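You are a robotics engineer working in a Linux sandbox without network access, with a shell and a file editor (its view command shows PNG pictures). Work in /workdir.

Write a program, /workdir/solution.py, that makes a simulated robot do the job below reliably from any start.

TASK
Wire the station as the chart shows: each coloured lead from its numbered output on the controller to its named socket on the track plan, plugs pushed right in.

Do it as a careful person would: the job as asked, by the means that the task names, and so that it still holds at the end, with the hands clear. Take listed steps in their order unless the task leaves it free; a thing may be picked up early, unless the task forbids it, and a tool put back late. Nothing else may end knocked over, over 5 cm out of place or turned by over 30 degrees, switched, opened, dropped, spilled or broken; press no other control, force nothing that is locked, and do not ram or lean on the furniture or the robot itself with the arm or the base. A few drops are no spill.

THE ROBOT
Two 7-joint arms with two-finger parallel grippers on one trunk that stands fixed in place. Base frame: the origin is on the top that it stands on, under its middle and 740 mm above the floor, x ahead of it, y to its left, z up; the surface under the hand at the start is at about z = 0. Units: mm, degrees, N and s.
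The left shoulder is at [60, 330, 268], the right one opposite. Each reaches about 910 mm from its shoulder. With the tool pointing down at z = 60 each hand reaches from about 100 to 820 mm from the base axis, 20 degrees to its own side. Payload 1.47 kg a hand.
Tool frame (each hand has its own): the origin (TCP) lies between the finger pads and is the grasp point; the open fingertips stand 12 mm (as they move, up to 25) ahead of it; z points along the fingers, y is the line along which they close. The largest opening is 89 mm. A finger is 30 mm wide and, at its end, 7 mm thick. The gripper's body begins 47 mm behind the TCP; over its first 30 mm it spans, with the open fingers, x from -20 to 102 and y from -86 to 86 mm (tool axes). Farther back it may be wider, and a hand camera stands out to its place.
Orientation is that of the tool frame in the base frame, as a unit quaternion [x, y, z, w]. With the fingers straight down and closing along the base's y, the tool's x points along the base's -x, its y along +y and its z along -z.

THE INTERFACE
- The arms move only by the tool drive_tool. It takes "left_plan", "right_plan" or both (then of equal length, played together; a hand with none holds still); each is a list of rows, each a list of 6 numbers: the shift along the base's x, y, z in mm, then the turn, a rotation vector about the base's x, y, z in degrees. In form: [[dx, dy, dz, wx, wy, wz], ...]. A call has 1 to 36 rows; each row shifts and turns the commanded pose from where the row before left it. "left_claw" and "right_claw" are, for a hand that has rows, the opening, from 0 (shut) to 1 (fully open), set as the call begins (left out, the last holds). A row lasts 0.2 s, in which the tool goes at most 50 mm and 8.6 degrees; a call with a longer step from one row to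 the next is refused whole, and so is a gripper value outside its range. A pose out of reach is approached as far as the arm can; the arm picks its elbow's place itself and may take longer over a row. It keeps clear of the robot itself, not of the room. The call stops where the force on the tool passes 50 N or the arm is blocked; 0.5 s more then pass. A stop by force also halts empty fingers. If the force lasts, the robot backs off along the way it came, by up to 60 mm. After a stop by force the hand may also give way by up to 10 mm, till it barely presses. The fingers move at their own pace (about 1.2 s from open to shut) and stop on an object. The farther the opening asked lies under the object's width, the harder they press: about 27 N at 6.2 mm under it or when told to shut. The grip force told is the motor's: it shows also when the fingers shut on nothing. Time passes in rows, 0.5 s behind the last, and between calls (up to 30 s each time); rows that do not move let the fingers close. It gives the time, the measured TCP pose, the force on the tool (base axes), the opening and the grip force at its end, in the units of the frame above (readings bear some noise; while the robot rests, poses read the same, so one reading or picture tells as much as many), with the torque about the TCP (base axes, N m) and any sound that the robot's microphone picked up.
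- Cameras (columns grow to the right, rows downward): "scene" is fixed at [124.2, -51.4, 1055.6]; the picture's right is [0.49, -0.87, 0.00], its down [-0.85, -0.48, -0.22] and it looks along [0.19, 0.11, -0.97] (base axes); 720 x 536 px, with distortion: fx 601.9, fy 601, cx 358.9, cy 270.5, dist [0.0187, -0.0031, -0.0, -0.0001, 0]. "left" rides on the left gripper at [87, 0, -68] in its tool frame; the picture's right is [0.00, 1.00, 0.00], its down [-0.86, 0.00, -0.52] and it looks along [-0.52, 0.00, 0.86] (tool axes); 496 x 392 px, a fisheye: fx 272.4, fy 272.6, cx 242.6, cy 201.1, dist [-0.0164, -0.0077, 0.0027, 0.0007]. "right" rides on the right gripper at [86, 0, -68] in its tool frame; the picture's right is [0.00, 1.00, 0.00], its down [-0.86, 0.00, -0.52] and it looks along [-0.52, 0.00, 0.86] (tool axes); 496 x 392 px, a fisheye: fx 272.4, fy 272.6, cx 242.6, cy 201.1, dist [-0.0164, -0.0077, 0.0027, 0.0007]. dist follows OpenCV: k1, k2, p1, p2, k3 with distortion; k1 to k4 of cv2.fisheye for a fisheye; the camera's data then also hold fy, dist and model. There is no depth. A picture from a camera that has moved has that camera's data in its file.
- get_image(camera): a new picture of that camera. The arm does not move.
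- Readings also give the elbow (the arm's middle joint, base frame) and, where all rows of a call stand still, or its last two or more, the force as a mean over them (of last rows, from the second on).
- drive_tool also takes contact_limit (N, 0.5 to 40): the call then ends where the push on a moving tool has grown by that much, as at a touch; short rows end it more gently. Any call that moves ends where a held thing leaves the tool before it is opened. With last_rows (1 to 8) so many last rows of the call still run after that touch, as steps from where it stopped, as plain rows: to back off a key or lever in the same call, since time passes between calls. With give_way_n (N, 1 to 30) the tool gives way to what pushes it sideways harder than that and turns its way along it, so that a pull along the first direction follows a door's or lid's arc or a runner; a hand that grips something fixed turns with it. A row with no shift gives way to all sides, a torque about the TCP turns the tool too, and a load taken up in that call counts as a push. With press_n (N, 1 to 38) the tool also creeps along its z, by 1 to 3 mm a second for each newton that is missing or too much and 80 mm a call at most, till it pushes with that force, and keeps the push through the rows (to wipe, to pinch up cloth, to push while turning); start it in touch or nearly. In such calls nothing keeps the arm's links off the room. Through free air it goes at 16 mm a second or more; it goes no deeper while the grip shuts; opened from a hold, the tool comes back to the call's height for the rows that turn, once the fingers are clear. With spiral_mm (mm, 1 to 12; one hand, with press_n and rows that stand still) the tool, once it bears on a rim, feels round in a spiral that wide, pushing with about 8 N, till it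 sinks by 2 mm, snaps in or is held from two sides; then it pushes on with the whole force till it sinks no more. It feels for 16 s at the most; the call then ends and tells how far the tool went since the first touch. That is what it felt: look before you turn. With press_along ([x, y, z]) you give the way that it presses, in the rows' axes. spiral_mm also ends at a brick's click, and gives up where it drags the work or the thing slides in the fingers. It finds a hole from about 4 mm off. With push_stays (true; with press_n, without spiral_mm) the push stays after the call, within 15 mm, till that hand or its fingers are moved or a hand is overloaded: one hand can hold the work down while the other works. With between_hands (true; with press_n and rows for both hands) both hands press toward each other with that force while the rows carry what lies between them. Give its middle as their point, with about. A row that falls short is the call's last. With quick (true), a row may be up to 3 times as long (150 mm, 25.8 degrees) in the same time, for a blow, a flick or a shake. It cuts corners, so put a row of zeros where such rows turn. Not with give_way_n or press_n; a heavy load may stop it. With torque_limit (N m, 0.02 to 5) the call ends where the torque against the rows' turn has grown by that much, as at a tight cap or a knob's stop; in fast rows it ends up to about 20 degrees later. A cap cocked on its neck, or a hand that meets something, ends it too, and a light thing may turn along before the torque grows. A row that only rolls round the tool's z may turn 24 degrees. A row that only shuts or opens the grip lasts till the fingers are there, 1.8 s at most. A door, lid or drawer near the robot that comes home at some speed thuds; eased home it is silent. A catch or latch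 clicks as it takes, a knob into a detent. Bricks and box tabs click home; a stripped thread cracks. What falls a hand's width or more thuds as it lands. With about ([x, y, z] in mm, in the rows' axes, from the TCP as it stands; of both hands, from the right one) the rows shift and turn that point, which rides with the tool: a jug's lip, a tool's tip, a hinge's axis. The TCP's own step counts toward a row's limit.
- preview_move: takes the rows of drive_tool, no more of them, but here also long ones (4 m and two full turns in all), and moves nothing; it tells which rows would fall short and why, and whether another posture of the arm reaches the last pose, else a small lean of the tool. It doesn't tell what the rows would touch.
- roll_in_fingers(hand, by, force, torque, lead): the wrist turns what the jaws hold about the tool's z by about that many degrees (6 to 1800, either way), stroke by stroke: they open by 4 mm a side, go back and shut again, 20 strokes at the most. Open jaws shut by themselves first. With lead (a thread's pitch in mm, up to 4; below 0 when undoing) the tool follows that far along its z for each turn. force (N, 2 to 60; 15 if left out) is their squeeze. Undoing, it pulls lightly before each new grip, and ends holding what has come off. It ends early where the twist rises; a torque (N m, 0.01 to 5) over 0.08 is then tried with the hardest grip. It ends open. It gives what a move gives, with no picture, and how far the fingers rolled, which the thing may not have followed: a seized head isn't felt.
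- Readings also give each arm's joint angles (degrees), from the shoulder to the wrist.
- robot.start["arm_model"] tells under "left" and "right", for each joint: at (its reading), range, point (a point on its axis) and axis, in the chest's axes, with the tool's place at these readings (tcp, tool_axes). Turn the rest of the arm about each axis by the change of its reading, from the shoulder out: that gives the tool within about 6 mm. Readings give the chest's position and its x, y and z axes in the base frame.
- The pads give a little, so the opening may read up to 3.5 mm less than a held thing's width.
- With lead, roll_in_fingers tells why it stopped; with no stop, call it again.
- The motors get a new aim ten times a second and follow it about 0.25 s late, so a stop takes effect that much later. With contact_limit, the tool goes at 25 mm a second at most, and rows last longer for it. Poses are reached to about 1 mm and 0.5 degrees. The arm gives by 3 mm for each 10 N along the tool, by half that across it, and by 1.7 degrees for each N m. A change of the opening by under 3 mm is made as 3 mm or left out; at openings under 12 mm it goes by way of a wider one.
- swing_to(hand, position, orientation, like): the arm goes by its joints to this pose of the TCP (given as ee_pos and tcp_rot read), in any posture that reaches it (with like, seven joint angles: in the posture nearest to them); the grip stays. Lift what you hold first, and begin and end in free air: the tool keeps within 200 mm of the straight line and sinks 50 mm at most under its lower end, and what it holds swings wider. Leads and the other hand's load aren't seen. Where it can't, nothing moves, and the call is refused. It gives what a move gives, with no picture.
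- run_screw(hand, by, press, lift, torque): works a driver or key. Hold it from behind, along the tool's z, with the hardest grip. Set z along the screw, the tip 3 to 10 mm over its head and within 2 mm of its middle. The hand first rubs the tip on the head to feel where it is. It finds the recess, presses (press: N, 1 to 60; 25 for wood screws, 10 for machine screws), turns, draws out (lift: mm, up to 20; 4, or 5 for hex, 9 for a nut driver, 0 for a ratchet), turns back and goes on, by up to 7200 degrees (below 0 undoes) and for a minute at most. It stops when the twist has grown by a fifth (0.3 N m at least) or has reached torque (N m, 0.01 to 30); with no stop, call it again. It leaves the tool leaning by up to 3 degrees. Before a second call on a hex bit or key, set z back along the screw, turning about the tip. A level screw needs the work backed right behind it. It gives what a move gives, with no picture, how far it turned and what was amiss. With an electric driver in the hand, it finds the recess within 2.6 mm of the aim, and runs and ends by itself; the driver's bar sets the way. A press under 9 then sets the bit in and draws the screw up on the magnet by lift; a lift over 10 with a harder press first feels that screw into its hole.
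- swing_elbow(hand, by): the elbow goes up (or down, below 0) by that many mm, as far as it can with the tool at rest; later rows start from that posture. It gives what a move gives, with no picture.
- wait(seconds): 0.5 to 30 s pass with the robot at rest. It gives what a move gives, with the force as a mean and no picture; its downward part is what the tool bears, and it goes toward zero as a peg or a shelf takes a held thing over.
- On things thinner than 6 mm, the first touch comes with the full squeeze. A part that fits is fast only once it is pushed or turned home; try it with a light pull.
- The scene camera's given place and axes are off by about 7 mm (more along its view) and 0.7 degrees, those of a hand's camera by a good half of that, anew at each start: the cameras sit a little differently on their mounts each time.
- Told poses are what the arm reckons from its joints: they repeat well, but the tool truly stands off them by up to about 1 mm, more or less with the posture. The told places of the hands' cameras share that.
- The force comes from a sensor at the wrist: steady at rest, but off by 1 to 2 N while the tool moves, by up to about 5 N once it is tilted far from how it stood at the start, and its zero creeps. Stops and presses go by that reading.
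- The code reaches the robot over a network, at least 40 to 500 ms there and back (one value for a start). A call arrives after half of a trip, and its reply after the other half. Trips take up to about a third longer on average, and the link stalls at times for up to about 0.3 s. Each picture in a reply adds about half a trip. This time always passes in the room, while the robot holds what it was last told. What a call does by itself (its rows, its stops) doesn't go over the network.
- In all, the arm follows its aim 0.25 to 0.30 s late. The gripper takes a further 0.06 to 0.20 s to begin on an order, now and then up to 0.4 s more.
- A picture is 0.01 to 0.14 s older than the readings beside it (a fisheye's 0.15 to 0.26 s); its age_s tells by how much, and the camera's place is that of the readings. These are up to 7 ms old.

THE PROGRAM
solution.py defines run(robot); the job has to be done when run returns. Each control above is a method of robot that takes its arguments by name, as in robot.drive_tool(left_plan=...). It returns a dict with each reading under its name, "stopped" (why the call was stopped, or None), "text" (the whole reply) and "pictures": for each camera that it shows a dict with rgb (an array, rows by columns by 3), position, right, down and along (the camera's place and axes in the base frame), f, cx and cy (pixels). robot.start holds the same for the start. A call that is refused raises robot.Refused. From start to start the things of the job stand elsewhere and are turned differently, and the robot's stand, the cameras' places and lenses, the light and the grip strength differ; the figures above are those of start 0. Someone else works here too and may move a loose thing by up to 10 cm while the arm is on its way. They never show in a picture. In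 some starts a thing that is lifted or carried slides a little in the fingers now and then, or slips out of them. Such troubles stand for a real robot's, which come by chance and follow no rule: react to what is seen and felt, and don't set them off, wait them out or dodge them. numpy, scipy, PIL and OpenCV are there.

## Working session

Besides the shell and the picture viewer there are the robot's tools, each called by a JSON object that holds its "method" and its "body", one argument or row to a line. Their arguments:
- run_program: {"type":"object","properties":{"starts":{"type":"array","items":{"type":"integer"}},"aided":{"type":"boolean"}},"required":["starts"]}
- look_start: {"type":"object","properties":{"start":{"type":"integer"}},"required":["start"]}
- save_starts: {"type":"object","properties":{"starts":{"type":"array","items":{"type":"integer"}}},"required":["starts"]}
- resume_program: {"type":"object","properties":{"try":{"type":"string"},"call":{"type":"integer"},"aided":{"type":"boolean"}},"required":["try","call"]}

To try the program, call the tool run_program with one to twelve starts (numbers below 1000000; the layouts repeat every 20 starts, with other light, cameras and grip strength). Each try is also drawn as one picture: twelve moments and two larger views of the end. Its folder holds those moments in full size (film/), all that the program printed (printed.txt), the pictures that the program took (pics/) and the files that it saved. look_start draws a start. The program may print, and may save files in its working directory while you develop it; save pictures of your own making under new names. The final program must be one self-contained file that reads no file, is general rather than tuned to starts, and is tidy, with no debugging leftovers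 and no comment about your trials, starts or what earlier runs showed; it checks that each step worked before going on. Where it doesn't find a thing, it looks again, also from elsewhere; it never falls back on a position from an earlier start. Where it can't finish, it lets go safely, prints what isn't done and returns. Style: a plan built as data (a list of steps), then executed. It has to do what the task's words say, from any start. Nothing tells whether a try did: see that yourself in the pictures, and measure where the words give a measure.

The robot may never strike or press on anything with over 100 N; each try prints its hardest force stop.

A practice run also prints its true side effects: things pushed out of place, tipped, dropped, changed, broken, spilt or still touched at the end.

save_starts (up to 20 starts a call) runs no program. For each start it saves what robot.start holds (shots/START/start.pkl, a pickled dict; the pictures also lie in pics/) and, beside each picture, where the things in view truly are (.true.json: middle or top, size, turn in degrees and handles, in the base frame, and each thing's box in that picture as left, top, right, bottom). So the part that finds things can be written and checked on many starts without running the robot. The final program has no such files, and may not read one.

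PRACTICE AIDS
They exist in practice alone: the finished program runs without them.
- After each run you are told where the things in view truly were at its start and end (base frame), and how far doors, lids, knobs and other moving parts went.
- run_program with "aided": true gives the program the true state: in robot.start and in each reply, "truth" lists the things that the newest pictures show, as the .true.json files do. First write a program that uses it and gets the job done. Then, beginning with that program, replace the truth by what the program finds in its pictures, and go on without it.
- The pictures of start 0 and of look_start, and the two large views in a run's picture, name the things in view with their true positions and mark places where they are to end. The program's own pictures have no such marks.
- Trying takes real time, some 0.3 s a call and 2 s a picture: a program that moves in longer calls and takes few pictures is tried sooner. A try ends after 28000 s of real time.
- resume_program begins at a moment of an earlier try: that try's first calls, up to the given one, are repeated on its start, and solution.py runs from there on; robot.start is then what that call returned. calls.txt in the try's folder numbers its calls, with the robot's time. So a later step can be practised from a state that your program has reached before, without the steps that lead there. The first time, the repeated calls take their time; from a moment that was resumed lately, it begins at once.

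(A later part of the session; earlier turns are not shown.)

```bash
cd /workdir/dev && cat src/35_route.py src/50_job.py
```

```text
# ---------------------------------------------------------------- planning how to take a plug and where to bring it

# The angle from the fingers to the pin. The hand leans back to pick a plug up and forward to plug it in.
PLUGGING_SLANTS = (20, 25, 30, 35, 42)
LAYING_SLANTS = (35, 55, 75, 90, -90, -70)
CARRY_HEIGHT = 155.0
RELEASE_OPENING = 23.0


@dataclass
class Hold:
    """Where a plug's middle is in tool axes, and its slant."""
    centre: np.ndarray
    slant: float

    @classmethod
    def ideal(cls, slant):
        """Held so that one corner of the fingertips clears the board, and the other the socket."""
        upward, _, ahead = turn("y", abs(slant)).T
        front, rear = np.array([HALF_FINGER, 0, FINGERTIP]), np.array([-HALF_FINGER, 0, FINGERTIP])
        centre = (front @ ahead + 3.5 - HALF_BODY) * ahead + (rear @ upward + HALF_WIDTH - 1) * upward
        return cls(centre * [np.sign(slant), 1, 1], slant)

    def stance_for(self, plug):
        """The stance that puts the held plug where another one is."""
        lean = np.sign(self.slant) * (90 - plug.pitch) - self.slant
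        return stance_with(self.centre, plug.centre, plug.yaw + 180 * (self.slant < 0), lean)

    def plug(self, tool):
        yaw, lean = tool.stance[3:]
        pitch = 90 - np.sign(self.slant) * (lean + self.slant)
        return Plug(tool.to_base(self.centre), yaw + 180 * (self.slant < 0), pitch)


@dataclass
class Route:
    """How an arm takes a plug: its posture over the plug, the slant, and how far the hand is yawed from the plug."""
    cost: float
    arm: Arm
    plug: Plug
    posture: np.ndarray
    slant: float
    skew: float


def grip_opening(skew):
    return 22 + 0.3 * abs((skew + 45) % 90 - 45)


def lifted(stance):
    return raised(stance, np.maximum(CARRY_HEIGHT - stance[..., 2], 0))


def carry_path(start, ends):
    """Up, across and down, from a stance to each of several."""
    ends = ends.copy()
    ends[..., 3] = start[3] + wrapped(ends[..., 3] - start[3])
    start = np.broadcast_to(start, ends.shape)
    return np.concatenate([np.linspace(start, lifted(start), 4)[1:], np.linspace(lifted(start), lifted(ends), 15)[1:],
                           np.linspace(lifted(ends), ends, 4)[1:]])


def delivery_costs(arm, joints, start, ends, blocks, stubs):
    """The cost of carrying a plug to each end stance (columns) from each posture at the start (rows)."""
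    path = carry_path(start, ends)
    postures, reached = arm.chain.follow(np.repeat(joints[:, None], len(ends), 1), path)
    hand = hand_crowding(tool_pose(path[2:]), RELEASE_OPENING, blocks).max(0)
    cords = np.minimum(hand_crowding(tool_pose(ends), 12, blocks + stubs), 2) ** 2 / 3
    twist = np.abs(wrapped(ends[:, 3] - start[3])) / 181
    costs = arm.posture_cost(postures, blocks)
    return np.where(reached, costs.max(0) + costs[-1] + cords + penalty(hand, twist), np.inf)


def routes(arm, plug, goals, slants, blocks, stubs):
    """The best route for each slant that can bring a plug to one of some goals (all in station axes)."""
    skews = np.array([0, -10, 10, -20, 20, -30, 30] if plug.pitch < 70 else [0, 90, 180, -90])
    for slant in slants:
        hold = Hold.ideal(slant)
        starts = [hold.stance_for(replace(plug, yaw=plug.yaw + skew).to_base(arm.station)) for skew in skews]
        grip_costs = [penalty(hand_crowding(tool_pose(raised(start, [1, 15])), grip_opening(skew), blocks).max())
                      + (skew % 90 > 0) * (skew / 25) ** 2 for skew, start in zip(skews, starts)]
        ends = np.array([hold.stance_for(goal.to_base(arm.station)) for goal in goals])
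        ends = ends[hand_crowding(tool_pose(ends), RELEASE_OPENING, blocks) < 1]
        for choice in np.argsort(grip_costs)[:3]:
            if not np.isfinite(grip_costs[choice]) or not len(ends):
                break
            start = starts[choice]
            joints, costs = arm.postures(start, blocks, 8)
            if len(joints):
                deliveries = delivery_costs(arm, arm.chain.swayed(joints), start, ends, blocks, stubs)
                costs = costs + np.maximum(*np.split(deliveries, 2)).min(1) + grip_costs[choice]
                if np.isfinite(costs.min()):
                    above = arm.chain.follow(joints[costs.argmin()], np.linspace(start, lifted(start), 4))[0][-1]
                    yield Route(costs.min(), arm, plug, above, slant, skews[choice])
                    break


# ---------------------------------------------------------------- the job

SEARCH_PLACES = [Plug(np.array([x, y, BOARD_TOP]), 0.0) for x, y in (
    (50, 0), (40, 200), (40, -200), (40, 380), (40, -380), (150, 200), (150, -200), (-110, 170), (-110, -170))]
ELSEWHERE = np.array([(0, 0, 0), (-30, 25, 15), (20, -30, 0), (-25, -25, 30)])
HOPS = ((0, 0), (-2.5, 0), (2.5, 0), (-5, 0), (5, 0), (-1.2, 2.2), (1.2, -2.2))
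CORD_REACH = 275.0
DETOUR_COST = 1.5


class Job:
    """What is known of the station, and the steps of wiring it. Plugs are kept in station axes."""

    def __init__(self, robot):
        self.arms = [Arm(robot, hand) for hand in SIDE]
        self.doubt = (-85, 85)  # how far to either side the station may stand from where the arms take it to be
        self.wiring = {}
        self.loose = {colour: [] for colour in COLOURS}
        self.seated = {colour: {} for colour in COLOURS}
        self.attempt = 0
        self.tried = Counter()

    # ---- moving about

    def obstacles(self, arm, but=None, parked=False):
        blocks = [row for aside in self.doubt for row in furniture(arm.station.stepped(np.r_[0, aside, np.zeros(4)]))]
        for colour in COLOURS:
            blocks += [plug_block(plug.to_base(arm.station))
                       for plug in [*self.loose[colour], *self.seated[colour].values()] if plug is not but]
        for other in self.arms:
            if other is not arm:
                blocks += other.blocks(PARKED if parked else other.joints)
        return blocks

    def stubs(self, arm):
        return [stub_block(plug.to_base(arm.station)) for plugs in self.seated.values() for plug in plugs.values()]

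    def airspace(self, arm):
        """The obstacles of a travelling hand, which also stays over the cords."""
        return self.obstacles(arm) + [block(arm.station, (-60, -460, 0), (230, 460, 105))]

    def park(self, arm):
        if np.abs(arm.joints - PARKED).max() > 10:
            arm.travel(PARKED, self.airspace(arm))

    def make_way(self, arm):
        for other in self.arms:
            if other is not arm:
                self.park(other)

    def look_from(self, arm, at, yaws, lean):
        """A view with the camera near a point (station axes), at the most comfortable of some yaws."""
        self.make_way(arm)
        blocks, choices = self.airspace(arm), []
        for shift in np.roll(ELSEWHERE, -self.attempt, 0):
            for yaw in yaws:
                stance = stance_with(CAMERA, arm.station.to_base(at + shift), arm.station.yaw + yaw, lean)
                if hand_crowding(tool_pose(stance), arm.opening, blocks) < 1:
                    choices += zip(*arm.postures(stance, blocks, 1))
            if choices:
                arm.travel(min(choices, key=lambda choice: choice[1])[0], blocks)
                return arm.look()
        raise Trouble(f"the {arm.hand} camera cannot get to its viewpoint")

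    def look_down(self, arm, x, y, z):
        at = (np.clip(x, -110, 160), y, z)
        return self.look_from(arm, at, arm.side * np.array([0, 30, 60, 90]), 15).within(arm.station)

    # ---- looking

    def locate_station(self, arm):
        """Find the station, and learn how the camera sits on its mount and how it renders colours."""
        side = arm.side
        if arm.opening < 88:
            arm.grip(89)
        views = [self.look_from(arm, (110, side * 60 - 30, 400), [side * 10], 15)]
        station = find_station(views[0])
        if station is None:
            raise Trouble("the station is not in view")
        for other in self.arms if len(self.doubt) > 1 else [arm]:
            other.station = station
        self.doubt = (0,)
        for x, y, z, yaw, lean in ((70, 40, 270, 70, 10), (80, 130, 250, -15, 35), (-20, -130, 250, 20, -15)):
            views.append(self.look_from(arm, (x, side * y, z), [side * yaw], lean))
        arm.mount, arm.station = calibrate(views, station)
        arm.grey = board_grey(views[0].remounted(arm.mount), arm.station)
        note("station", arm.station.at.round(1), "%.2f" % arm.station.yaw, arm.mount.round(2))

    def lookalikes(self, arm, colour):
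        """What has a lead's colour but is no loose plug: its seated end, and the white feet of the arms."""
        feet = [box_corners(arm.station.to_local(other.chain.points[0] * [1, 1, 0.1]), 60, 30) for other in self.arms]
        return feet + [box_corners(plug.centre + 4 * UP, 9, 19) for plug in self.seated[colour].values()]

    def locate_leads(self, arm):
        """Find the plugs on an arm's side of the board."""
        near = np.array([30, arm.side * 300, 260])
        views = [self.look_from(arm, near, [arm.side * 30], 15).within(arm.station)]
        for colour in COLOURS:
            found = self.loose[colour] + find_plugs(views, colour, near, 170, 2, self.lookalikes(arm, colour))
            best = sorted(found, key=lambda plug: -plug.score)[:2]
            self.loose[colour] = sorted(best, key=lambda plug: abs(plug.centre[1]))

    def study_chart(self):
        arm = self.arms[(self.attempt + 1) % 2]
        self.wiring = read_chart(self.look_from(arm, (50, 0, 385), [0], -42), arm.station)

    def plugs_near(self, guess, colour):
        """The loose plugs of a colour round a guess, seen from both of its sides; the nearest first."""
        arm = min(self.arms, key=lambda arm: -arm.side * guess.centre[1])
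        spots = sorted(guess.frame.to_base([(0, -65, 0), (0, 65, 0)]), key=lambda spot: arm.side * spot[1])
        views = [self.look_down(arm, x + 10, y, 230) for x, y, _ in spots]
        found = find_plugs(views, colour, guess.centre, 160, 2 - len(self.seated[colour]), self.lookalikes(arm, colour))
        return sorted((plug for plug in found if plug.score > (0.7 if self.attempt < 2 else 0.55)),
                      key=lambda plug: np.linalg.norm(plug.centre - guess.centre))

    def sight(self, colour):
        """A loose plug of a lead, looked for first where one was last."""
        known = self.loose[colour]
        last = (known + SEARCH_PLACES)[0].centre
        for guess in known + sorted(SEARCH_PLACES, key=lambda place: np.linalg.norm(place.centre - last)):
            found = self.plugs_near(guess, colour)
            if found and (np.linalg.norm((found[0].centre - guess.centre)[:2]) > 45
                          or abs(np.sin(np.radians(found[0].yaw - guess.yaw))) > 0.6):
                guess = found[0]
                found = self.plugs_near(guess, colour)
            if found:
                unseen = [plug for plug in known if np.linalg.norm(plug.centre - guess.centre) > 100]
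                self.loose[colour] = (found + unseen)[:2 - len(self.seated[colour])]
                return found[0]
        raise Trouble(f"no loose {colour} plug shows")

    def inspect(self):
        """See that every plug that was pushed in still stands in its socket."""
        views = [self.look_down(self.arms[0], x, y, 270) for x, y in ((140, 130), (-30, 110), (-30, -90), (140, -110))]
        for colour, plugs in self.seated.items():
            for socket in [socket for socket in plugs if not shows_seated(views, colour, socket)]:
                self.loose[colour].append(plugs.pop(socket))

    # ---- handling a plug

    def best_route(self, plug, goals, slants):
        """The easiest route, shunning what was tried before in this step."""
        found = [replace(route, cost=route.cost + self.tried[arm, route.slant]) for arm in self.arms
                 for route in routes(arm, plug, goals, slants, self.obstacles(arm, plug, parked=True), self.stubs(arm))]
        note(' | '.join('%s %.2f s%d k%d' % (r.arm.hand[0], r.cost, r.slant, r.skew) for r in sorted(found, key=lambda r: r.cost)[:4]))
        return min(found, key=lambda route: route.cost, default=None)

    def pick(self, route, colour):
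        """From over a loose plug, have a close look, go down and take it; returns how it is held."""
        arm, hold, expected = route.arm, Hold.ideal(route.slant), route.plug.to_base(route.arm.station)
        arm.move(raised(hold.stance_for(replace(expected, yaw=expected.yaw + route.skew)), 55), opening=45, speed=0.5)
        seen = fit_plug([arm.look()], colour, expected, SLIDING)
        note("  close look", (seen.centre - expected.centre).round(1), "%.1f %.2f" % (seen.yaw - expected.yaw, seen.score))
        if seen.score < 0.5 or np.linalg.norm(seen.centre - expected.centre) > 7 or abs(seen.yaw - expected.yaw) > 12:
            raise Trouble(f"the {colour} plug is no longer where it was")
        stance = hold.stance_for(replace(seen, yaw=seen.yaw + route.skew))
        arm.move(raised(stance, 45), opening=grip_opening(route.skew))
        arm.move(raised(stance, 14), speed=0.2, contact_limit=5)
        arm.settle(raised(stance, 14))
        touched = arm.move(raised(stance, -3), speed=0.04, contact_limit=3.5)
        if arm.pose.at[2] > stance[2] + 5:
            raise Trouble("the fingers met something over the plug")
        corners = arm.station.to_local(arm.pose.to_base([(-HALF_FINGER, 0, FINGERTIP), (HALF_FINGER, 0, FINGERTIP)]))
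        higher = (corners[:, 2] - surface_height(route.plug.centre)).min()
        note("  down to", (arm.pose.at - stance[:3]).round(1), "touched" * bool(touched), "%.1f" % higher)
        if touched and abs(higher) < 1.5:  # the surface under the plug is now known by touch
            seen = seen.changed(np.r_[0, 0, higher, 0, 0])
        arm.grip(0)
        if not arm.holds_plug:
            raise Trouble("the fingers did not close on the plug")
        peek(arm)
        return replace(hold, centre=arm.pose.to_local(seen.centre) * [1, 0, 1])

    def carry(self, arm, hold, goals, needs_room=True):
        """Bring the held plug over the goal that is easiest to get to; returns the stance that puts it there."""
        start = arm.aim.stance
        ends = np.array([hold.stance_for(goal.to_base(arm.station)) for goal in goals])
        costs = delivery_costs(arm, arm.joints[None], start, raised(ends, 1.5), self.obstacles(arm), self.stubs(arm))[0]
        if needs_room and not np.isfinite(costs.min()):
            raise Trouble("there is no way to carry the plug")
        path = carry_path(start, ends[costs.argmin()])
        note("  carry yaw %.0f cost %.2f" % (path[-1][3], costs.min()))
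        if arm.move(*path[:-3], speed=0.7, contact_limit=15) or not arm.holds_plug:
            raise Trouble("the plug was lost or held back on its way")
        return path[-1]

    def sighted_seat(self, arm, socket, seat):
        """The stance that seats the held plug, corrected halfway by where the socket shows from over it."""
        place = arm.station.to_base(SOCKETS[socket])
        spotted = spot_socket(arm.look(), place, socket in PLAN_SOCKETS, 4)
        note("  socket", None if spotted is None else ((spotted - place) @ turn("z", seat[3])).round(1))
        return seat if spotted is None else seat + np.r_[(spotted - place) / 2, 0, 0]

    def push_home(self, arm, seat):
        """Push the held plug into the socket under it, feeling for the hole in small hops, until it snaps."""
        def push(force):
            arm.shift((seat[2] - 14 - arm.aim.at[2]) * UP, 0.035, contact_limit=force)
            note("    push", force, "short %.1f" % (arm.pose.at[2] - seat[2]), ((arm.pose.at - seat[:3]) @ level).round(1), "SNAP" * arm.snapped)
            return arm.pose.at[2]

        level, arm.snapped = turn("z", seat[3])[:, :2], False
        for hop in HOPS:
            over = raised(seat + np.r_[level @ hop, 0, 0], PIN + 5)
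            arm.move(over, speed=0.15, contact_limit=8)
            arm.settle(over)
            note("  hop", hop)
            if hop == (0, 0): peek(arm)
            mouth = min(push(3.5), seat[2] + PIN + 1.5)
            push(9)
            entered = arm.snapped or push(16) < mouth - 1.5
            if entered:
                push(28)
            if arm.snapped:
                return
            peek(arm)
            arm.shift((over[2] - arm.aim.at[2]) * UP, 0.1)
            if entered or not arm.holds_plug:
                break
        raise Trouble("the plug does not go in")

    def let_go(self, arm):
        """Open the fingers, draw them off the plug and rise."""
        arm.grip(max(arm.opening, RELEASE_OPENING))
        back = arm.aim.at - arm.aim.axes[:, 2] * 40
        for goal in (back, back, np.r_[back[:2], max(back[2], CARRY_HEIGHT)]):
            if np.linalg.norm(goal - arm.aim.at) > 3:
                arm.shift(goal - arm.aim.at, 0.2, contact_limit=6)
        peek(arm)

    def resting_places(self, colour):
        """Places beside the boxes, off the other leads and within the cord's reach, where a plug can be laid down."""
        places = [Plug(np.array([x, side * y, BOARD_TOP + HALF_WIDTH]), -side * yaw)
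                  for side in (-1, 1) for x in (0, 60) for y in (205, 240, 275) for yaw in (0, 40)]
        places = [place for place in places
                  if all(np.linalg.norm(place.centre - plug.centre) < CORD_REACH for plug in self.seated[colour].values())]
        leads = [plug.along(np.arange(-170, 30, 10)) for plugs in self.loose.values() for plug in plugs]
        free = [place for place in places if all(np.linalg.norm(lead - place.centre, axis=1).min() > 24 for lead in leads)]
        return free or places

    def lay_down(self, arm, hold, places):
        """Set the held plug down at one of some places or, if it is held back, under where it got to."""
        with suppress(Trouble):
            self.carry(arm, hold, places, needs_room=False)
        if arm.holds_plug:
            arm.shift(-hold.plug(arm.pose).centre[2] * UP, 0.1, contact_limit=3.5)

    @contextmanager
    def holding(self, route, colour):
        """Take a plug; afterwards lay it down, unless it has snapped into a socket, and let go."""
        arm = route.arm
        self.tried[arm, route.slant] += 1
        self.make_way(arm)
        arm.travel(route.posture, self.airspace(arm))
        try:
            hold, arm.snapped = self.pick(route, colour), False
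            self.loose[colour].remove(route.plug)
            origin = hold.plug(arm.pose.within(arm.station))
            try:
                yield hold
            except Trouble as trouble:
                note("TROUBLE (holding)", trouble)
                if arm.holds_plug:
                    self.lay_down(arm, hold, [origin] + self.resting_places(colour))
                raise
            finally:
                if not arm.snapped:
                    left = hold.plug(arm.pose.within(arm.station))
                    self.loose[colour].insert(0, Plug(np.r_[left.centre[:2], BOARD_TOP], left.yaw))
        finally:
            self.let_go(arm)

    def route_to(self, colour, goals):
        """A route that brings a plug of a lead to a goal. One that lies awkwardly is first laid elsewhere."""
        for detours in itertools.count():
            plug = self.sight(colour)
            direct = self.best_route(plug, goals, PLUGGING_SLANTS)
            if direct and direct.cost < DETOUR_COST * (1 + detours + self.attempt):
                return direct
            places = self.resting_places(colour)
            detour = self.best_route(plug, places, LAYING_SLANTS) if detours < 2 else None
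            if direct and not (detour and detour.cost + DETOUR_COST < direct.cost):
                return direct
            if detour is None:
                self.loose[colour].reverse()
                raise Trouble(f"no hand can take the {colour} plug where it lies")
            with self.holding(detour, colour) as hold:
                self.lay_down(detour.arm, hold, places)

    def connect(self, colour, socket):
        """Bring one end of a lead into a socket."""
        note("==", colour, socket)
        goals = [seated_plug(socket, yaw) for yaw in range(-180, 180, 15)]
        route = self.route_to(colour, goals)
        with self.holding(route, colour) as hold:
            arm = route.arm
            seat = self.sighted_seat(arm, socket, self.carry(arm, hold, goals))
            self.push_home(arm, seat)
            self.seated[colour][socket] = seated_plug(socket, seat[3] - arm.station.yaw)

    # ---- the plans

    def preparation(self):
        plan = []
        for arm in self.arms:
            plan += [Step(f"find the station with the {arm.hand} camera", partial(self.locate_station, arm)),
                     Step(f"find the leads on the {arm.hand}", partial(self.locate_leads, arm))]
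        return plan + [Step("read the chart", self.study_chart)]

    def connections(self):
        """The steps still to do: the leads that lie nearest first, and of each its nearer socket first."""
        lying = {colour: (plugs + SEARCH_PLACES)[0].centre for colour, plugs in self.loose.items()}
        return [Step(f"plug the {colour} lead into {socket}", partial(self.connect, colour, socket), tries=6)
                for colour in sorted(self.wiring, key=lambda colour: abs(lying[colour][1]))
                for socket in sorted(self.wiring[colour], key=lambda name: np.linalg.norm(SOCKETS[name] - lying[colour]))
                if socket not in self.seated[colour]]

    def ending(self):
        return [Step(f"bring the {arm.hand} hand clear", partial(self.park, arm)) for arm in reversed(self.arms)]

    def execute(self, plan):
        """Do the steps of a plan, each until it works or its tries are spent; returns those that are not done."""
        undone = []
        for step in plan:
            self.tried.clear()
            for self.attempt in range(step.tries):
                try:
                    step.action()
                    break
                except Trouble as trouble:
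                    note("TROUBLE", trouble)
            else:
                undone.append(step)
        return undone


@dataclass
class Step:
    purpose: str
    action: object
    tries: int = 4


def run(robot):
    job = Job(robot)
    undone = job.execute(job.preparation())
    if not undone:
        for _ in range(2):
            job.execute(job.connections())
            undone = job.execute([Step("inspect the plugs", job.inspect)]) + job.connections()
            if not undone:
                break
    undone += job.execute(job.ending())
    print("\n".join(f"Not done: {step.purpose}" for step in undone) or "The station is wired.")
```

```bash
cd /workdir/dev && cat src/20_plugs.py src/22_chart.py dbg.py; cat sm.py tr.sh tr2.sh
```

```text
# ---------------------------------------------------------------- finding plugs

# Hue in degrees, and the saturations from which a pixel begins to count and fully counts.
TINTS = {"red": (3, 0.25, 0.50), "orange": (22, 0.56, 0.72), "yellow": (47, 0.40, 0.65), "green": (123, 0.15, 0.36),
         "blue": (221, 0.27, 0.46), "purple": (269, 0.16, 0.36)}
COLOURS = (*TINTS, "white")


@dataclass(eq=False)
class Plug:
    """The middle of a plug's body, its yaw (0 with the pin toward the robot) and how steeply the pin points down."""
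    centre: np.ndarray
    yaw: float
    pitch: float = 0.0
    score: float = 0.0

    @property
    def frame(self):
        """x runs along the pin, y is level."""
        return tool_pose([*self.centre, self.yaw, -self.pitch])

    def along(self, distance):
        return self.centre + np.multiply.outer(distance, self.frame.axes[:, 0])

    def changed(self, by):
        """The plug after a change of x, y, z, yaw and pitch."""
        return Plug(self.centre + by[:3], self.yaw + by[3], self.pitch + by[4], self.score)

    def to_base(self, frame):
        return Plug(frame.to_base(self.centre), self.yaw + frame.yaw, self.pitch, self.score)


def board_grey(view, station):
    """The colour of the grey board in a view."""
    spots = station.to_base(level_grid(np.array([85, 0, BOARD_TOP]), 120, 400, 5))
    bare = (np.abs(station.to_local(spots)[..., 1]) > 185) & (view.sample(view.clear(), spots) > 0.99)
    return np.median(view.sample(view.rgb, spots)[bare], 0) * view.grey if bare.sum() > 200 else view.grey


def colour_likeness(rgb, colour):
    """0 to 1 for each pixel of a picture whose grey board reads 1."""
    rgb = cv2.GaussianBlur(rgb, (0, 0), 0.7)
    hue, saturation, value = cv2.split(cv2.cvtColor(rgb, cv2.COLOR_RGB2HSV))
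    if colour == "white":  # a little warmer than glare and metal, and paler than the track plan
        ground = np.clip(cv2.morphologyEx(value, cv2.MORPH_OPEN, np.ones((45, 45), np.uint8)), 0.35, 0.7)
        warmth = rgb @ np.float32([1, 1, -2]) / (value + 0.01)
        return ramp(warmth, 0.02, 0.10) * ramp(saturation, 0.19, 0.155) * ramp(value / ground, 1.15, 1.5)
    wanted, low, high = TINTS[colour]
    spread = 9 if wanted < 60 else 20
    off = np.abs(wrapped(hue - wanted))
    return ramp(saturation, low, high) * ramp(off, 1.6 * spread, 0.8 * spread) * ramp(value, 0.12, 0.25)


def visible(view, points):
    """Whether points (station axes) show in a view, hidden neither by the fingers nor by the two boxes."""
    sight = points[:, None] + unit(view.camera.at - points)[:, None] * np.arange(5, 80, 6)[:, None]
    return (view.sample(view.clear(), points[None])[0] > 0.9) & (sight[..., 2] > surface_height(sight)).all(1)


def thick_spots(view, likeness, near, reach):
    """Points on the lines of sight to whatever has a colour and is thicker than a cord."""
    grid = level_grid(np.r_[near[:2], 25], reach, reach, 1.5)
    thick = cv2.morphologyEx(view.sample(likeness, grid), cv2.MORPH_OPEN, cv2.getStructuringElement(cv2.MORPH_ELLIPSE, (5, 5)))
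    spots = cv2.GaussianBlur(thick, (0, 0), 4) - cv2.GaussianBlur(thick, (0, 0), 10)
    return grid[tuple(peaks(spots, 0.1, 11)[:12].T)]


# Places along and beside a plug, with weights that add up to 1 where just the plug and its sleeve have the colour.
PROBES = np.array([(ahead, aside, weight / (len(aheads) * len(asides))) for aheads, asides, weight in (
    ((-10, -5, 0, 5, 10), (-4, 0, 4), 0.75), ((-17, -21, -25), (0,), 0.25), ((-12, -4, 4, 12), (-11, 11), -0.5),
    ((-22, 22), (-7, 7), -0.35), ((21, 25), (-2, 2), -0.25)) for ahead in aheads for aside in asides])


def guess_plug(views, likenesses, view, spot):
    """The plug that best explains a spot of one view in all of them. One that lies flat is preferred."""
    heights = np.arange(6.0, 111, 2)
    centres = view.camera.at + np.outer((heights - view.camera.at[2]) / (spot - view.camera.at)[2], spot - view.camera.at)
    lifts = heights - surface_height(centres) - HALF_WIDTH
    possible = (lifts > -1) & visible(view, centres)
    if not possible.any():
        return Plug(spot, 0.0)
    centres, lifts = centres[possible], lifts[possible]
    pitches, yaws = (grid.ravel() for grid in np.meshgrid([-25, 0, 25, 50, 75], np.arange(0, 360, 15)))
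    axes = tool_pose(np.c_[np.zeros((len(yaws), 3)), yaws, -pitches]).axes[..., 0]
    total, count = 0, 0
    for other, likeness in zip(views, likenesses):
        aside = unit(np.cross(axes, (centres - other.camera.at)[:, None]))
        points = centres[:, None, None] + PROBES[:, :1] * axes[:, None] + PROBES[:, 1:2] * aside[:, :, None]
        scores = other.sample(likeness, points.reshape(-1, len(PROBES), 3)) @ PROBES[:, 2]
        shows = visible(other, centres)[:, None]
        total, count = total + shows * scores.reshape(len(centres), -1), count + shows
    scores = total / count - 0.05 * (lifts[:, None] > 1) - 0.05 * (pitches != 0) - 0.1 * (count < len(views))
    height, direction = np.unravel_index(scores.argmax(), scores.shape)
    return Plug(centres[height], yaws[direction], pitches[direction], scores.max())


def plug_outline(view, plug, pixels):
    """How far each pixel lies inside the coloured part of a plug, in pixels."""
    depth = np.full(len(pixels), -np.inf)
    for rings in (((HALF_BODY - 0.3, 5.7), (0.3 - HALF_BODY, 5.7)), ((-HALF_BODY, 3.4), (-HALF_BODY - SLEEVE - 6, 1.4))):
        corners = [(ahead, y, z) for ahead, half in rings for y in (-half, half) for z in (-half, half)]
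        corners = view.project(plug.frame.to_base(corners))
        hull = corners[cv2.convexHull(corners.astype(np.float32), returnPoints=False)[:, 0]]
        edges = np.roll(hull, -1, 0) - hull
        inward = np.c_[-edges[:, 1], edges[:, 0]] / np.linalg.norm(edges, axis=1)[:, None]
        depth = np.maximum(depth, (pixels @ inward.T - (hull * inward).sum(1)).min(1))
    return depth


def fit_plug(views, colour, guess, freedom):
    """Fit a plug's outline to views. `freedom` lists the changes by which it may well differ from the guess."""
    def moved(amounts):
        return guess.changed(amounts @ freedom)

    amounts = np.zeros(len(freedom))
    likenesses = [colour_likeness(view.rgb, colour) for view in views]
    for margin, blur in ((9, 2.0), (3.5, 0.0)):
        plug, patches = moved(amounts), []
        for view, likeness in zip(views, likenesses):
            scale = view.picture["f"] / np.linalg.norm(plug.centre - view.camera.at)
            mask = np.zeros(likeness.shape, np.uint8)
            ends = view.project(plug.along([HALF_BODY - 4, -HALF_BODY]))
            cv2.line(mask, *ends.round().astype(int).tolist(), 1, int(2 * scale * (HALF_WIDTH + 1 + margin)))
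            rows, columns = np.nonzero(mask * view.clear())
            soft = cv2.GaussianBlur(likeness, (0, 0), blur * scale + 0.3)
            patches.append((view, np.c_[columns, rows], soft[rows, columns], 0.5 + 0.6 * blur * scale, scale))

        def outlines(plug):
            return [0.5 + 0.5 * np.tanh(plug_outline(view, plug, pixels) / (2 * width))
                    for view, pixels, _, width, _ in patches]

        def misses(values):
            parts = [(drawn - seen) / scale for drawn, (*_, seen, _, scale) in zip(outlines(moved(values)), patches)]
            return np.concatenate(parts + [values])

        amounts = least_squares(lambda values: misses(values - 1), amounts + 1, diff_step=0.01, max_nfev=25).x - 1
    plug = moved(amounts)
    plug.score = min(np.minimum(drawn, seen).sum() / (np.maximum(drawn, seen).sum() + 20)
                     for drawn, (*_, seen, _, _) in zip(outlines(plug), patches))
    return plug


SLIDING, TUMBLING = np.diag([15.0, 15, 8, 30, 20])[[0, 1, 3]], np.diag([15.0, 15, 8, 30, 20])


def settled(plug):
    """A fitted plug, corrected by what the surface or the socket that bears it allows."""
    for socket in SOCKETS.values():
        if plug.pitch > 65 and np.linalg.norm(plug.centre[:2] - socket[:2]) < 5:
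            return replace(plug, centre=np.r_[socket[:2], plug.centre[2]], pitch=90.0)
    flat = surface_height(plug.centre) + HALF_WIDTH
    pitch = max(plug.pitch, -np.degrees(np.arcsin(ramp(plug.centre[2] - flat, 0, HALF_BODY))))
    pitch -= np.clip(pitch, -1.5, 1.5)
    height = flat + HALF_BODY * abs(np.sin(np.radians(pitch)))
    if abs(plug.pitch) > 20 or plug.centre[2] > height + 2.5:
        return plug
    return replace(plug, centre=np.r_[plug.centre[:2], height], pitch=pitch)


def find_plugs(views, colour, near, reach, count, known):
    """The likeliest loose plugs of a colour round a point. `known` lists the corners of things to be overlooked."""
    likenesses = [colour_likeness(view.rgb, colour) * view.clear(known) for view in views]
    guesses = [guess_plug(views, likenesses, view, spot)
               for view, likeness in zip(views, likenesses) for spot in thick_spots(view, likeness, near, reach)]
    found, taken = [], []
    for guess in sorted(guesses, key=lambda guess: -guess.score):
        if len(found) == count or guess.score < 0.45:
            break
        showing = [view for view in views if visible(view, guess.centre[None])[0]]
        if all(np.linalg.norm(guess.centre - place) > 14 for place in taken):
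            plug = fit_plug(showing, colour, guess, TUMBLING if len(showing) > 1 else SLIDING)
            note("  plug?", colour, len(showing), plug.centre.round(1), "yaw %.1f pitch %.1f  %.2f %.2f" % (plug.yaw, plug.pitch, guess.score, plug.score))
            taken.append(guess.centre)
            if plug.score > 0.55:
                found.append(replace(settled(plug), score=(plug.score + guess.score) / 2))
    return found


def seated_plug(socket, yaw=0.0):
    return Plug(np.array(SOCKETS[socket]) + HALF_BODY * UP, yaw, 90.0)


def shows_seated(views, colour, socket):
    """Whether one of some views shows a plug of a colour standing in a socket."""
    points = level_grid(seated_plug(socket).centre, 3, 3, 3).reshape(-1, 1, 3) + np.outer([-7, 0, 7], UP)
    shares = [view.sample(colour_likeness(view.rgb, colour) * view.clear(), points).mean() for view in views]
    note("  seated?", colour, socket, np.round(shares, 2))
    return max(shares) > 0.5


# ---------------------------------------------------------------- reading the chart

def chart_frame(station):
    """About where the chart leans behind the station: z runs up its face."""
    return Pose(station.to_base([250, 0, 90]), station.axes @ turn("y", 30))


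def bar_ends(likeness):
    """The left and right end of the long coloured bar in a picture of the chart, or None."""
    _, labels, stats, _ = cv2.connectedComponentsWithStats(np.uint8(likeness > 0.5))
    for label, (left, _, width, height, area) in enumerate(stats):
        if 140 < width < 240 and height < 35 and area > 4 * width:
            rows, columns = np.nonzero(labels == label)
            line = np.polyfit(columns, rows, 1)
            return [(column, np.polyval(line, column)) for column in (left, left + width - 1)]
    return None


def cut_out(ink):
    left, top, width, height = cv2.boundingRect(np.uint8(ink > 0.5))
    if min(width, height) < 4:
        raise Trouble("a word of the chart does not show")
    return ink[top:top + height, left:left + width]


def lettered(word):
    """A word in narrow, bold capitals."""
    letters = []
    for letter in word:
        drawn = cut_out(np.float32(cv2.putText(np.zeros((80, 80), np.uint8), letter, (10, 60), 0, 2, 1, 10)))
        letters.append(np.pad(cv2.resize(drawn, ({"I": 9, "M": 33, "W": 33}.get(letter, 20), 48)), ((0, 0), (1, 2))))
    return cut_out(np.hstack(letters))


def word_likeness(word, other):
    """Up to 1 for two words of the same shape and proportions."""
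    shapes = [cv2.resize(ink, (60, 20), interpolation=cv2.INTER_AREA) for ink in (word, other)]
    shapes = [(cv2.GaussianBlur(shape, (0, 0), 1.5) - cv2.GaussianBlur(shape, (0, 0), 5)).ravel() for shape in shapes]
    return np.corrcoef(shapes)[0, 1] - abs(np.log(word.shape[1] * other.shape[0] / (word.shape[0] * other.shape[1])))


def read_chart(view, station):
    """For each colour, its output and its socket on the plan."""
    grid = level_grid(np.array([-150, 0, 0]), 190, 300, 1.0)[..., [2, 1, 0]] * -1
    flat = view.sample(view.rgb, chart_frame(station).to_base(grid))
    bars = {colour: bar_ends(colour_likeness(flat, colour)) for colour in TINTS}
    if None in bars.values():
        raise Trouble("not all bars of the chart show")
    ends = np.array(list(bars.values()))
    heights = ends[..., 1].mean(1)
    rows = np.round((heights - heights.min()) / np.median(np.diff(np.sort(heights)))).astype(int)
    readings = []
    for numbers in (rows + first for first in (1, 2) if rows.max() + first <= len(OUTPUTS)):
        straight = np.array([[(0, 60 * number), (380, 60 * number)] for number in numbers], float)
        chart = cv2.warpPerspective(flat.mean(2), cv2.findHomography(ends.reshape(-1, 2), straight.reshape(-1, 2))[0], (560, 460))
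        patches = [chart[60 * row + 22:60 * row + 72, 395:545] for row in range(len(OUTPUTS))]
        words = [cut_out(np.float32(ramp(patch, np.percentile(patch, 80), patch.min()))) for patch in patches]
        likenesses = np.array([[word_likeness(word, lettered(name)) for name in PLAN_SOCKETS] for word in words])
        lines, names = linear_sum_assignment(-likenesses)
        colours = dict(zip(numbers, bars))
        readings.append((likenesses[lines, names].min(), {
            colours.get(line + 1, "white"): (f"output {line + 1}", list(PLAN_SOCKETS)[name]) for line, name in zip(lines, names)}))
        note("chart", likenesses[lines, names].round(2), (likenesses[lines, names] - np.sort(likenesses, 1)[:, -2]).round(2))
    sureness, wiring = max(readings, key=lambda reading: reading[0], default=(0, {}))
    if sureness < 0.1 or len(wiring) < len(COLOURS):
        raise Trouble("the chart cannot be read")
    return wiring


# ---- development logging
import pickle, time as _time, traceback
LOG = []
_log = open('log.pkl', 'wb')
LIMIT = 1900
_trace = open('trace.txt', 'w')
def note(*a):
    print(*a, file=_trace); _trace.flush()
_drive, _look, _swing, _read = Arm.drive, Arm.look, Arm.swing, Arm.read
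_N = [0, 0.0]
def _fmt(v): return ' '.join('%.1f' % x for x in v)
def _r(self, reply):
    _read(self, reply); _N[1] = reply['t']; self.text = reply['text']
    if _N[1] > LIMIT: raise RuntimeError('practice time limit')
def _d(self, rows, opening=None, **o):
    want = self.aim
    for r in rows: want = want.stepped(r)
    s = _drive(self, rows, opening, **o); _N[0] += -(-len(rows) // 36)
    e = want.step_to(self.pose)
    note('   .%d t%.0f %s n=%d %s at %s err %s/%.1f F %s op %.1f J %s %s' % (_N[0], _N[1], self.hand[0], len(rows), {k: v for k, v in o.items() if k != 'press_along'} or '', _fmt(self.pose.at), _fmt(e[:3]), np.linalg.norm(e[3:]), _fmt(self.force), self.opening, self.joints.round().astype(int).tolist(), (s or '')[:90]))
    if 'heard' in self.text.lower() and 'snap' not in self.text or 'fell short' in (s or '') or 'left the' in (s or ''): note('      text:', ' '.join(l for l in self.text.split('\n') if not l.startswith(('left_', 'right_', 'chest', 't:')))[:500])
    return s
def _l(self):
    v = _look(self); _N[0] += 2
    LOG.append(0); pickle.dump(dict(hand=self.hand, picture=v.picture, at=v.tool.at, axes=v.tool.axes, opening=v.opening, mount=self.mount.copy(), grey=self.grey.copy(), joints=self.joints, station=(self.station.at, self.station.axes)), _log); _log.flush()
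    note('   .%d %s look #%d' % (_N[0], self.hand[0], len(LOG) - 1))
    return v
def _s(self, joints):
    _swing(self, joints); _N[0] += 1
    note('   .%d t%.0f %s swing at %s J %s off %.1f %s' % (_N[0], _N[1], self.hand[0], _fmt(self.pose.at), self.joints.round().astype(int).tolist(), np.abs(joints - self.joints).max(), self.stopped or ''))
Arm.drive, Arm.look, Arm.swing, Arm.read = _d, _l, _s, _r
def peek(arm): arm.look()
_run = run
def run(robot):
    try: _run(robot)
    except Exception as e:
        note(traceback.format_exc()); print('EXC', repr(e)[:200])
    finally:
        print('cpu %.0f t %.0f calls %d' % (_time.process_time(), _N[1], _N[0]))
# one line per run: troubles per step
import sys,glob,re
for f in sorted(glob.glob(f'/workdir/runs/{sys.argv[1]}/trace.txt')):
    s=''; 
    for l in open(f):
        l=l.rstrip()
        if l.startswith('=='): w=l.split(); s+=' '+w[1][:2]+w[-1][:3]
        elif l.startswith('TROUBLE') and '(holding)' not in l:
            k=[c for t,c in (('no longer','M'),('met something','F'),('did not close','C'),('lost or held','L'),('not go in','N'),('no way to carry','W'),('no hand can','H'),('no loose','S'),('stopped on','B'),('no free way','P'),('viewpoint','V'),('refuses','R')) if t in l]
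            s+='!'+(k[0] if k else '['+l[8:50]+']')
        elif l.startswith('  hop') and '(0, 0)' not in l: s+='+'
    print(f.split('/')[-2][9:],s)
#!/bin/bash
# brief trace
cut -c1-${2:-170} /workdir/runs/$1/trace.txt | grep -v " swing .*off [0-9]\.[0-9] $" | grep -v -E "^   \.[0-9]+ t[0-9]+ . n=[0-9]+  at.*\] $" | grep -v "contact_limit': 3}" | sed -e 's/\(left\|right\) joints allow a turn about the tool.s z of: \[[^]]*\]//' 
#!/bin/bash
# very brief trace: notes only
grep -v -E "^   \.[0-9]+ " /workdir/runs/$1/trace.txt | grep -v "text:  heard: snap" | cut -c1-${2:-110}
```

```bash
cd /workdir/dev && ls ../runs | tail -15; python3 sm.py '016*'; awk '/^== white EAST/,/^== yellow YARD/' ../runs/016_start24/trace.txt | cut -c1-175 | grep -v swing | head -70
```

```text
013_start7
014_start0
015_start17
016_start20
016_start21
016_start23
016_start24
016_start26
016_start27
016_start28
016_start33
016_start34
016_start37
016_start38
016_start39
20  reMAI re3 grWES gr5 bl1 blLOO pu7 puSIG wh4 whEAS!S whEAS!S whEAS yeYAR ye2 orLAM or6+++++
21  grWES gr5 reMAI re3 bl1 blLOO pu7 puSIG wh4 whEAS yeYAR ye2 orLAM or6+
23  reMAI++ re3++++++ grWES gr5 bl1+ blLOO++++ pu7++++++!N pu7++++++!N pu7!M pu7++++++ puSIG++++++ wh4++++++!N wh4!L wh4!L wh4 whEAS+ yeYAR++++++!N yeYAR
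24  grWES+ gr5 reMAI re3 bl1 blLOO pu7 puSIG wh4 whEAS yeYAR+ ye2 orLAM or6+
26  grWES gr5 reMAI re3 bl1 blLOO pu7 puSIG wh4 whEAS yeYAR ye2 orLAM or6
27  grWES+!N grWES!M grWES!H grWES!H grWES!H grWES!H gr5!H gr5!H gr5!H gr5!H gr5!H gr5!H reMAI!M reMAI re3!M re3 bl1+++ blLOO!M blLOO+++ pu7!M pu7!M pu7 puSIG!M puSIG!M puSIG!M puSIG!M puSIG wh4 whEAS!M whEAS!M whEAS!M whEAS!M whEAS!M whEAS+++++!N yeYAR ye2!M ye2!M ye2 orLAM+++++ or6!M or6++++++!N or6 reMAI
28  reMAI re3 grWES gr5 bl1 blLOO pu7 puSIG wh4 whEAS yeYAR ye2 orLAM or6
33  reMAI re3 grWES gr5 bl1!L bl1!L bl1!L bl1!L bl1++ blLOO pu7 puSIG wh4 whEAS yeYAR ye2 orLAM or6
34  reMAI re3!L re3!L re3++++++!N re3!H re3!H re3!H grWES gr5 bl1 blLOO pu7 puSIG!R puSIG wh4 whEAS yeYAR ye2 orLAM or6 re3!H re3!H re3!H re3!H re3!H re3!H
37  reMAI!H reMAI!M reMAI!M reMAI!M reMAI!M reMAI!M re3!M re3!M re3!M re3!F re3!M re3!F grWES gr5 bl1 blLOO pu7!M pu7!M pu7!M pu7!B pu7!M pu7!M puSIG!M puSIG!M puSIG!M puSIG!B puSIG!M puSIG!M wh4 whEAS yeYAR!M yeYAR!M yeYAR!H yeYAR!F yeYAR!M yeYAR++++++!N ye2 orLAM or6 reMAI!M reMAI!M reMAI!M reMAI!F reMAI re3
38  reMAI re3 grWES gr5 bl1 blLOO pu7 puSIG wh4 whEAS yeYAR ye2 orLAM or6
39  reMAI re3 grWES gr5 bl1 blLOO pu7!L pu7!L pu7 puSIG wh4 whEAS yeYAR ye2 orLAM or6
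== white EAST
   .388 l look #79
   .391 l look #80
  plug? white 2 [  0.3 267.3  20. ] yaw 284.0 pitch -20.4  0.93 0.74
   .394 l look #81
   .397 l look #82
  plug? white 2 [-2.00e-01  2.68e+02  1.86e+01] yaw 285.9 pitch -1.8  0.88 0.73
r 0.17 s42 k0 | r 0.28 s35 k10 | r 0.47 s30 k10 | l 0.48 s35 k10
   .403 t670 r n=3  at 258.2 209.5 96.0 err 0.0 0.3 0.1/0.3 F -2.0 -0.2 0.8 op 44.7 J [42, 22, 22, 122, 86, 26, -127] 
   .405 r look #83
  close look [-1.   0.9  0. ] 0.2 0.82
   .406 t672 r n=1  at 257.0 210.4 86.0 err -0.3 0.3 0.1/0.1 F -2.0 -0.2 0.8 op 22.1 J [43, 24, 22, 122, 88, 25, -129] 
   .407 t674 r n=4 {'contact_limit': 5} at 257.3 210.4 54.2 err 0.0 0.3 -0.7/0.1 F -2.1 0.0 1.0 op 22.1 J [42, 29, 23, 120, 92, 24, -135] 
   .408 t675 r n=2  at 257.1 210.4 55.2 err -0.2 0.6 -0.3/0.1 F -2.0 -0.2 0.8 op 22.1 J [42, 29, 23, 120, 92, 24, -135] 
   .409 t678 r n=10 {'contact_limit': 3.5} at 257.5 210.8 39.0 err 0.2 0.7 1.1/0.1 F -1.9 0.0 1.1 op 22.1 J [43, 31, 23, 119, 94, 24, -138] stopped in row 10 (right hand): the
  down to [ 0.2  0.7 -1.9] touched -0.9
   .410 t679 r n=1  at 257.5 210.8 39.1 err 0.0 0.0 0.1/0.0 F -2.4 -0.3 1.1 op 12.0 J [43, 31, 23, 119, 94, 24, -138] 
   .412 r look #84
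  carry yaw -71 cost 0.00
   .413 t700 r n=34 {'contact_limit': 15} at 380.1 -98.8 153.7 err 0.7 -1.5 -1.3/0.3 F -0.9 -1.3 -0.2 op 12.0 J [46, 10, 8, 122, -35, 79, -37] 
   .415 r look #85
  socket [-1.   0.1  0. ]
   .416 t704 r n=11 {'contact_limit': 8} at 380.3 -98.5 83.6 err 1.0 -1.7 -1.0/0.2 F -0.8 -1.5 0.1 op 12.0 J [46, 18, 8, 124, -38, 71, -31] 
   .417 t705 r n=2  at 379.5 -96.3 84.4 err 1.2 -1.2 -1.2/0.2 F -0.8 -1.3 0.2 op 12.0 J [46, 18, 8, 124, -38, 71, -31] 
  hop (0, 0)
   .419 r look #86
   .420 t709 r n=19 {'contact_limit': 3.5} at 378.7 -97.0 77.0 err 0.4 -1.9 21.4/0.2 F -0.8 -1.8 0.8 op 12.0 J [48, 19, 6, 124, -37, 70, -31] stopped in row 7 (right hand): th
    push 3.5 short 7.4 [-0.  -0.6] 
   .421 t710 r n=14 {'contact_limit': 9} at 379.0 -97.0 74.2 err 0.3 0.0 18.6/0.1 F -1.0 -2.2 0.3 op 12.0 J [48, 19, 6, 124, -37, 70, -31] stopped in row 5 (right hand): the f
    push 9 short 4.6 [ 0.1 -0.3] 
   .422 t712 r n=12 {'contact_limit': 16} at 378.9 -97.0 70.1 err -0.1 0.0 14.5/0.0 F -0.1 -1.1 -4.8 op 12.0 J [48, 20, 6, 124, -38, 69, -30] stopped in row 7 (right hand): th
    push 16 short 0.5 [ 0.  -0.4] 
   .423 t715 r n=10 {'contact_limit': 28} at 379.0 -96.7 67.7 err 0.1 0.3 12.1/0.3 F -1.6 -2.7 1.2 op 12.0 J [48, 20, 6, 124, -38, 69, -30] stopped in row 10 (right hand): the
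    push 28 short -1.9 [-0.2 -0.2] SNAP
   .424 t716 r n=1  at 379.3 -96.6 67.4 err 0.3 0.1 -0.3/0.5 F -0.6 -2.3 1.2 op 22.9 J [48, 20, 6, 124, -38, 69, -30] 
   .425 t719 r n=5 {'contact_limit': 6} at 370.7 -71.1 97.0 err -0.0 0.2 -0.4/0.6 F -0.9 -1.7 0.2 op 23.1 J [50, 19, 7, 120, -35, 75, -31] 
   .426 t722 r n=7 {'contact_limit': 6} at 370.8 -71.2 154.8 err 0.1 0.1 -0.2/0.6 F -0.5 -1.6 0.1 op 23.1 J [50, 13, 8, 118, -33, 81, -36] 
   .428 r look #87
== yellow YARD
```

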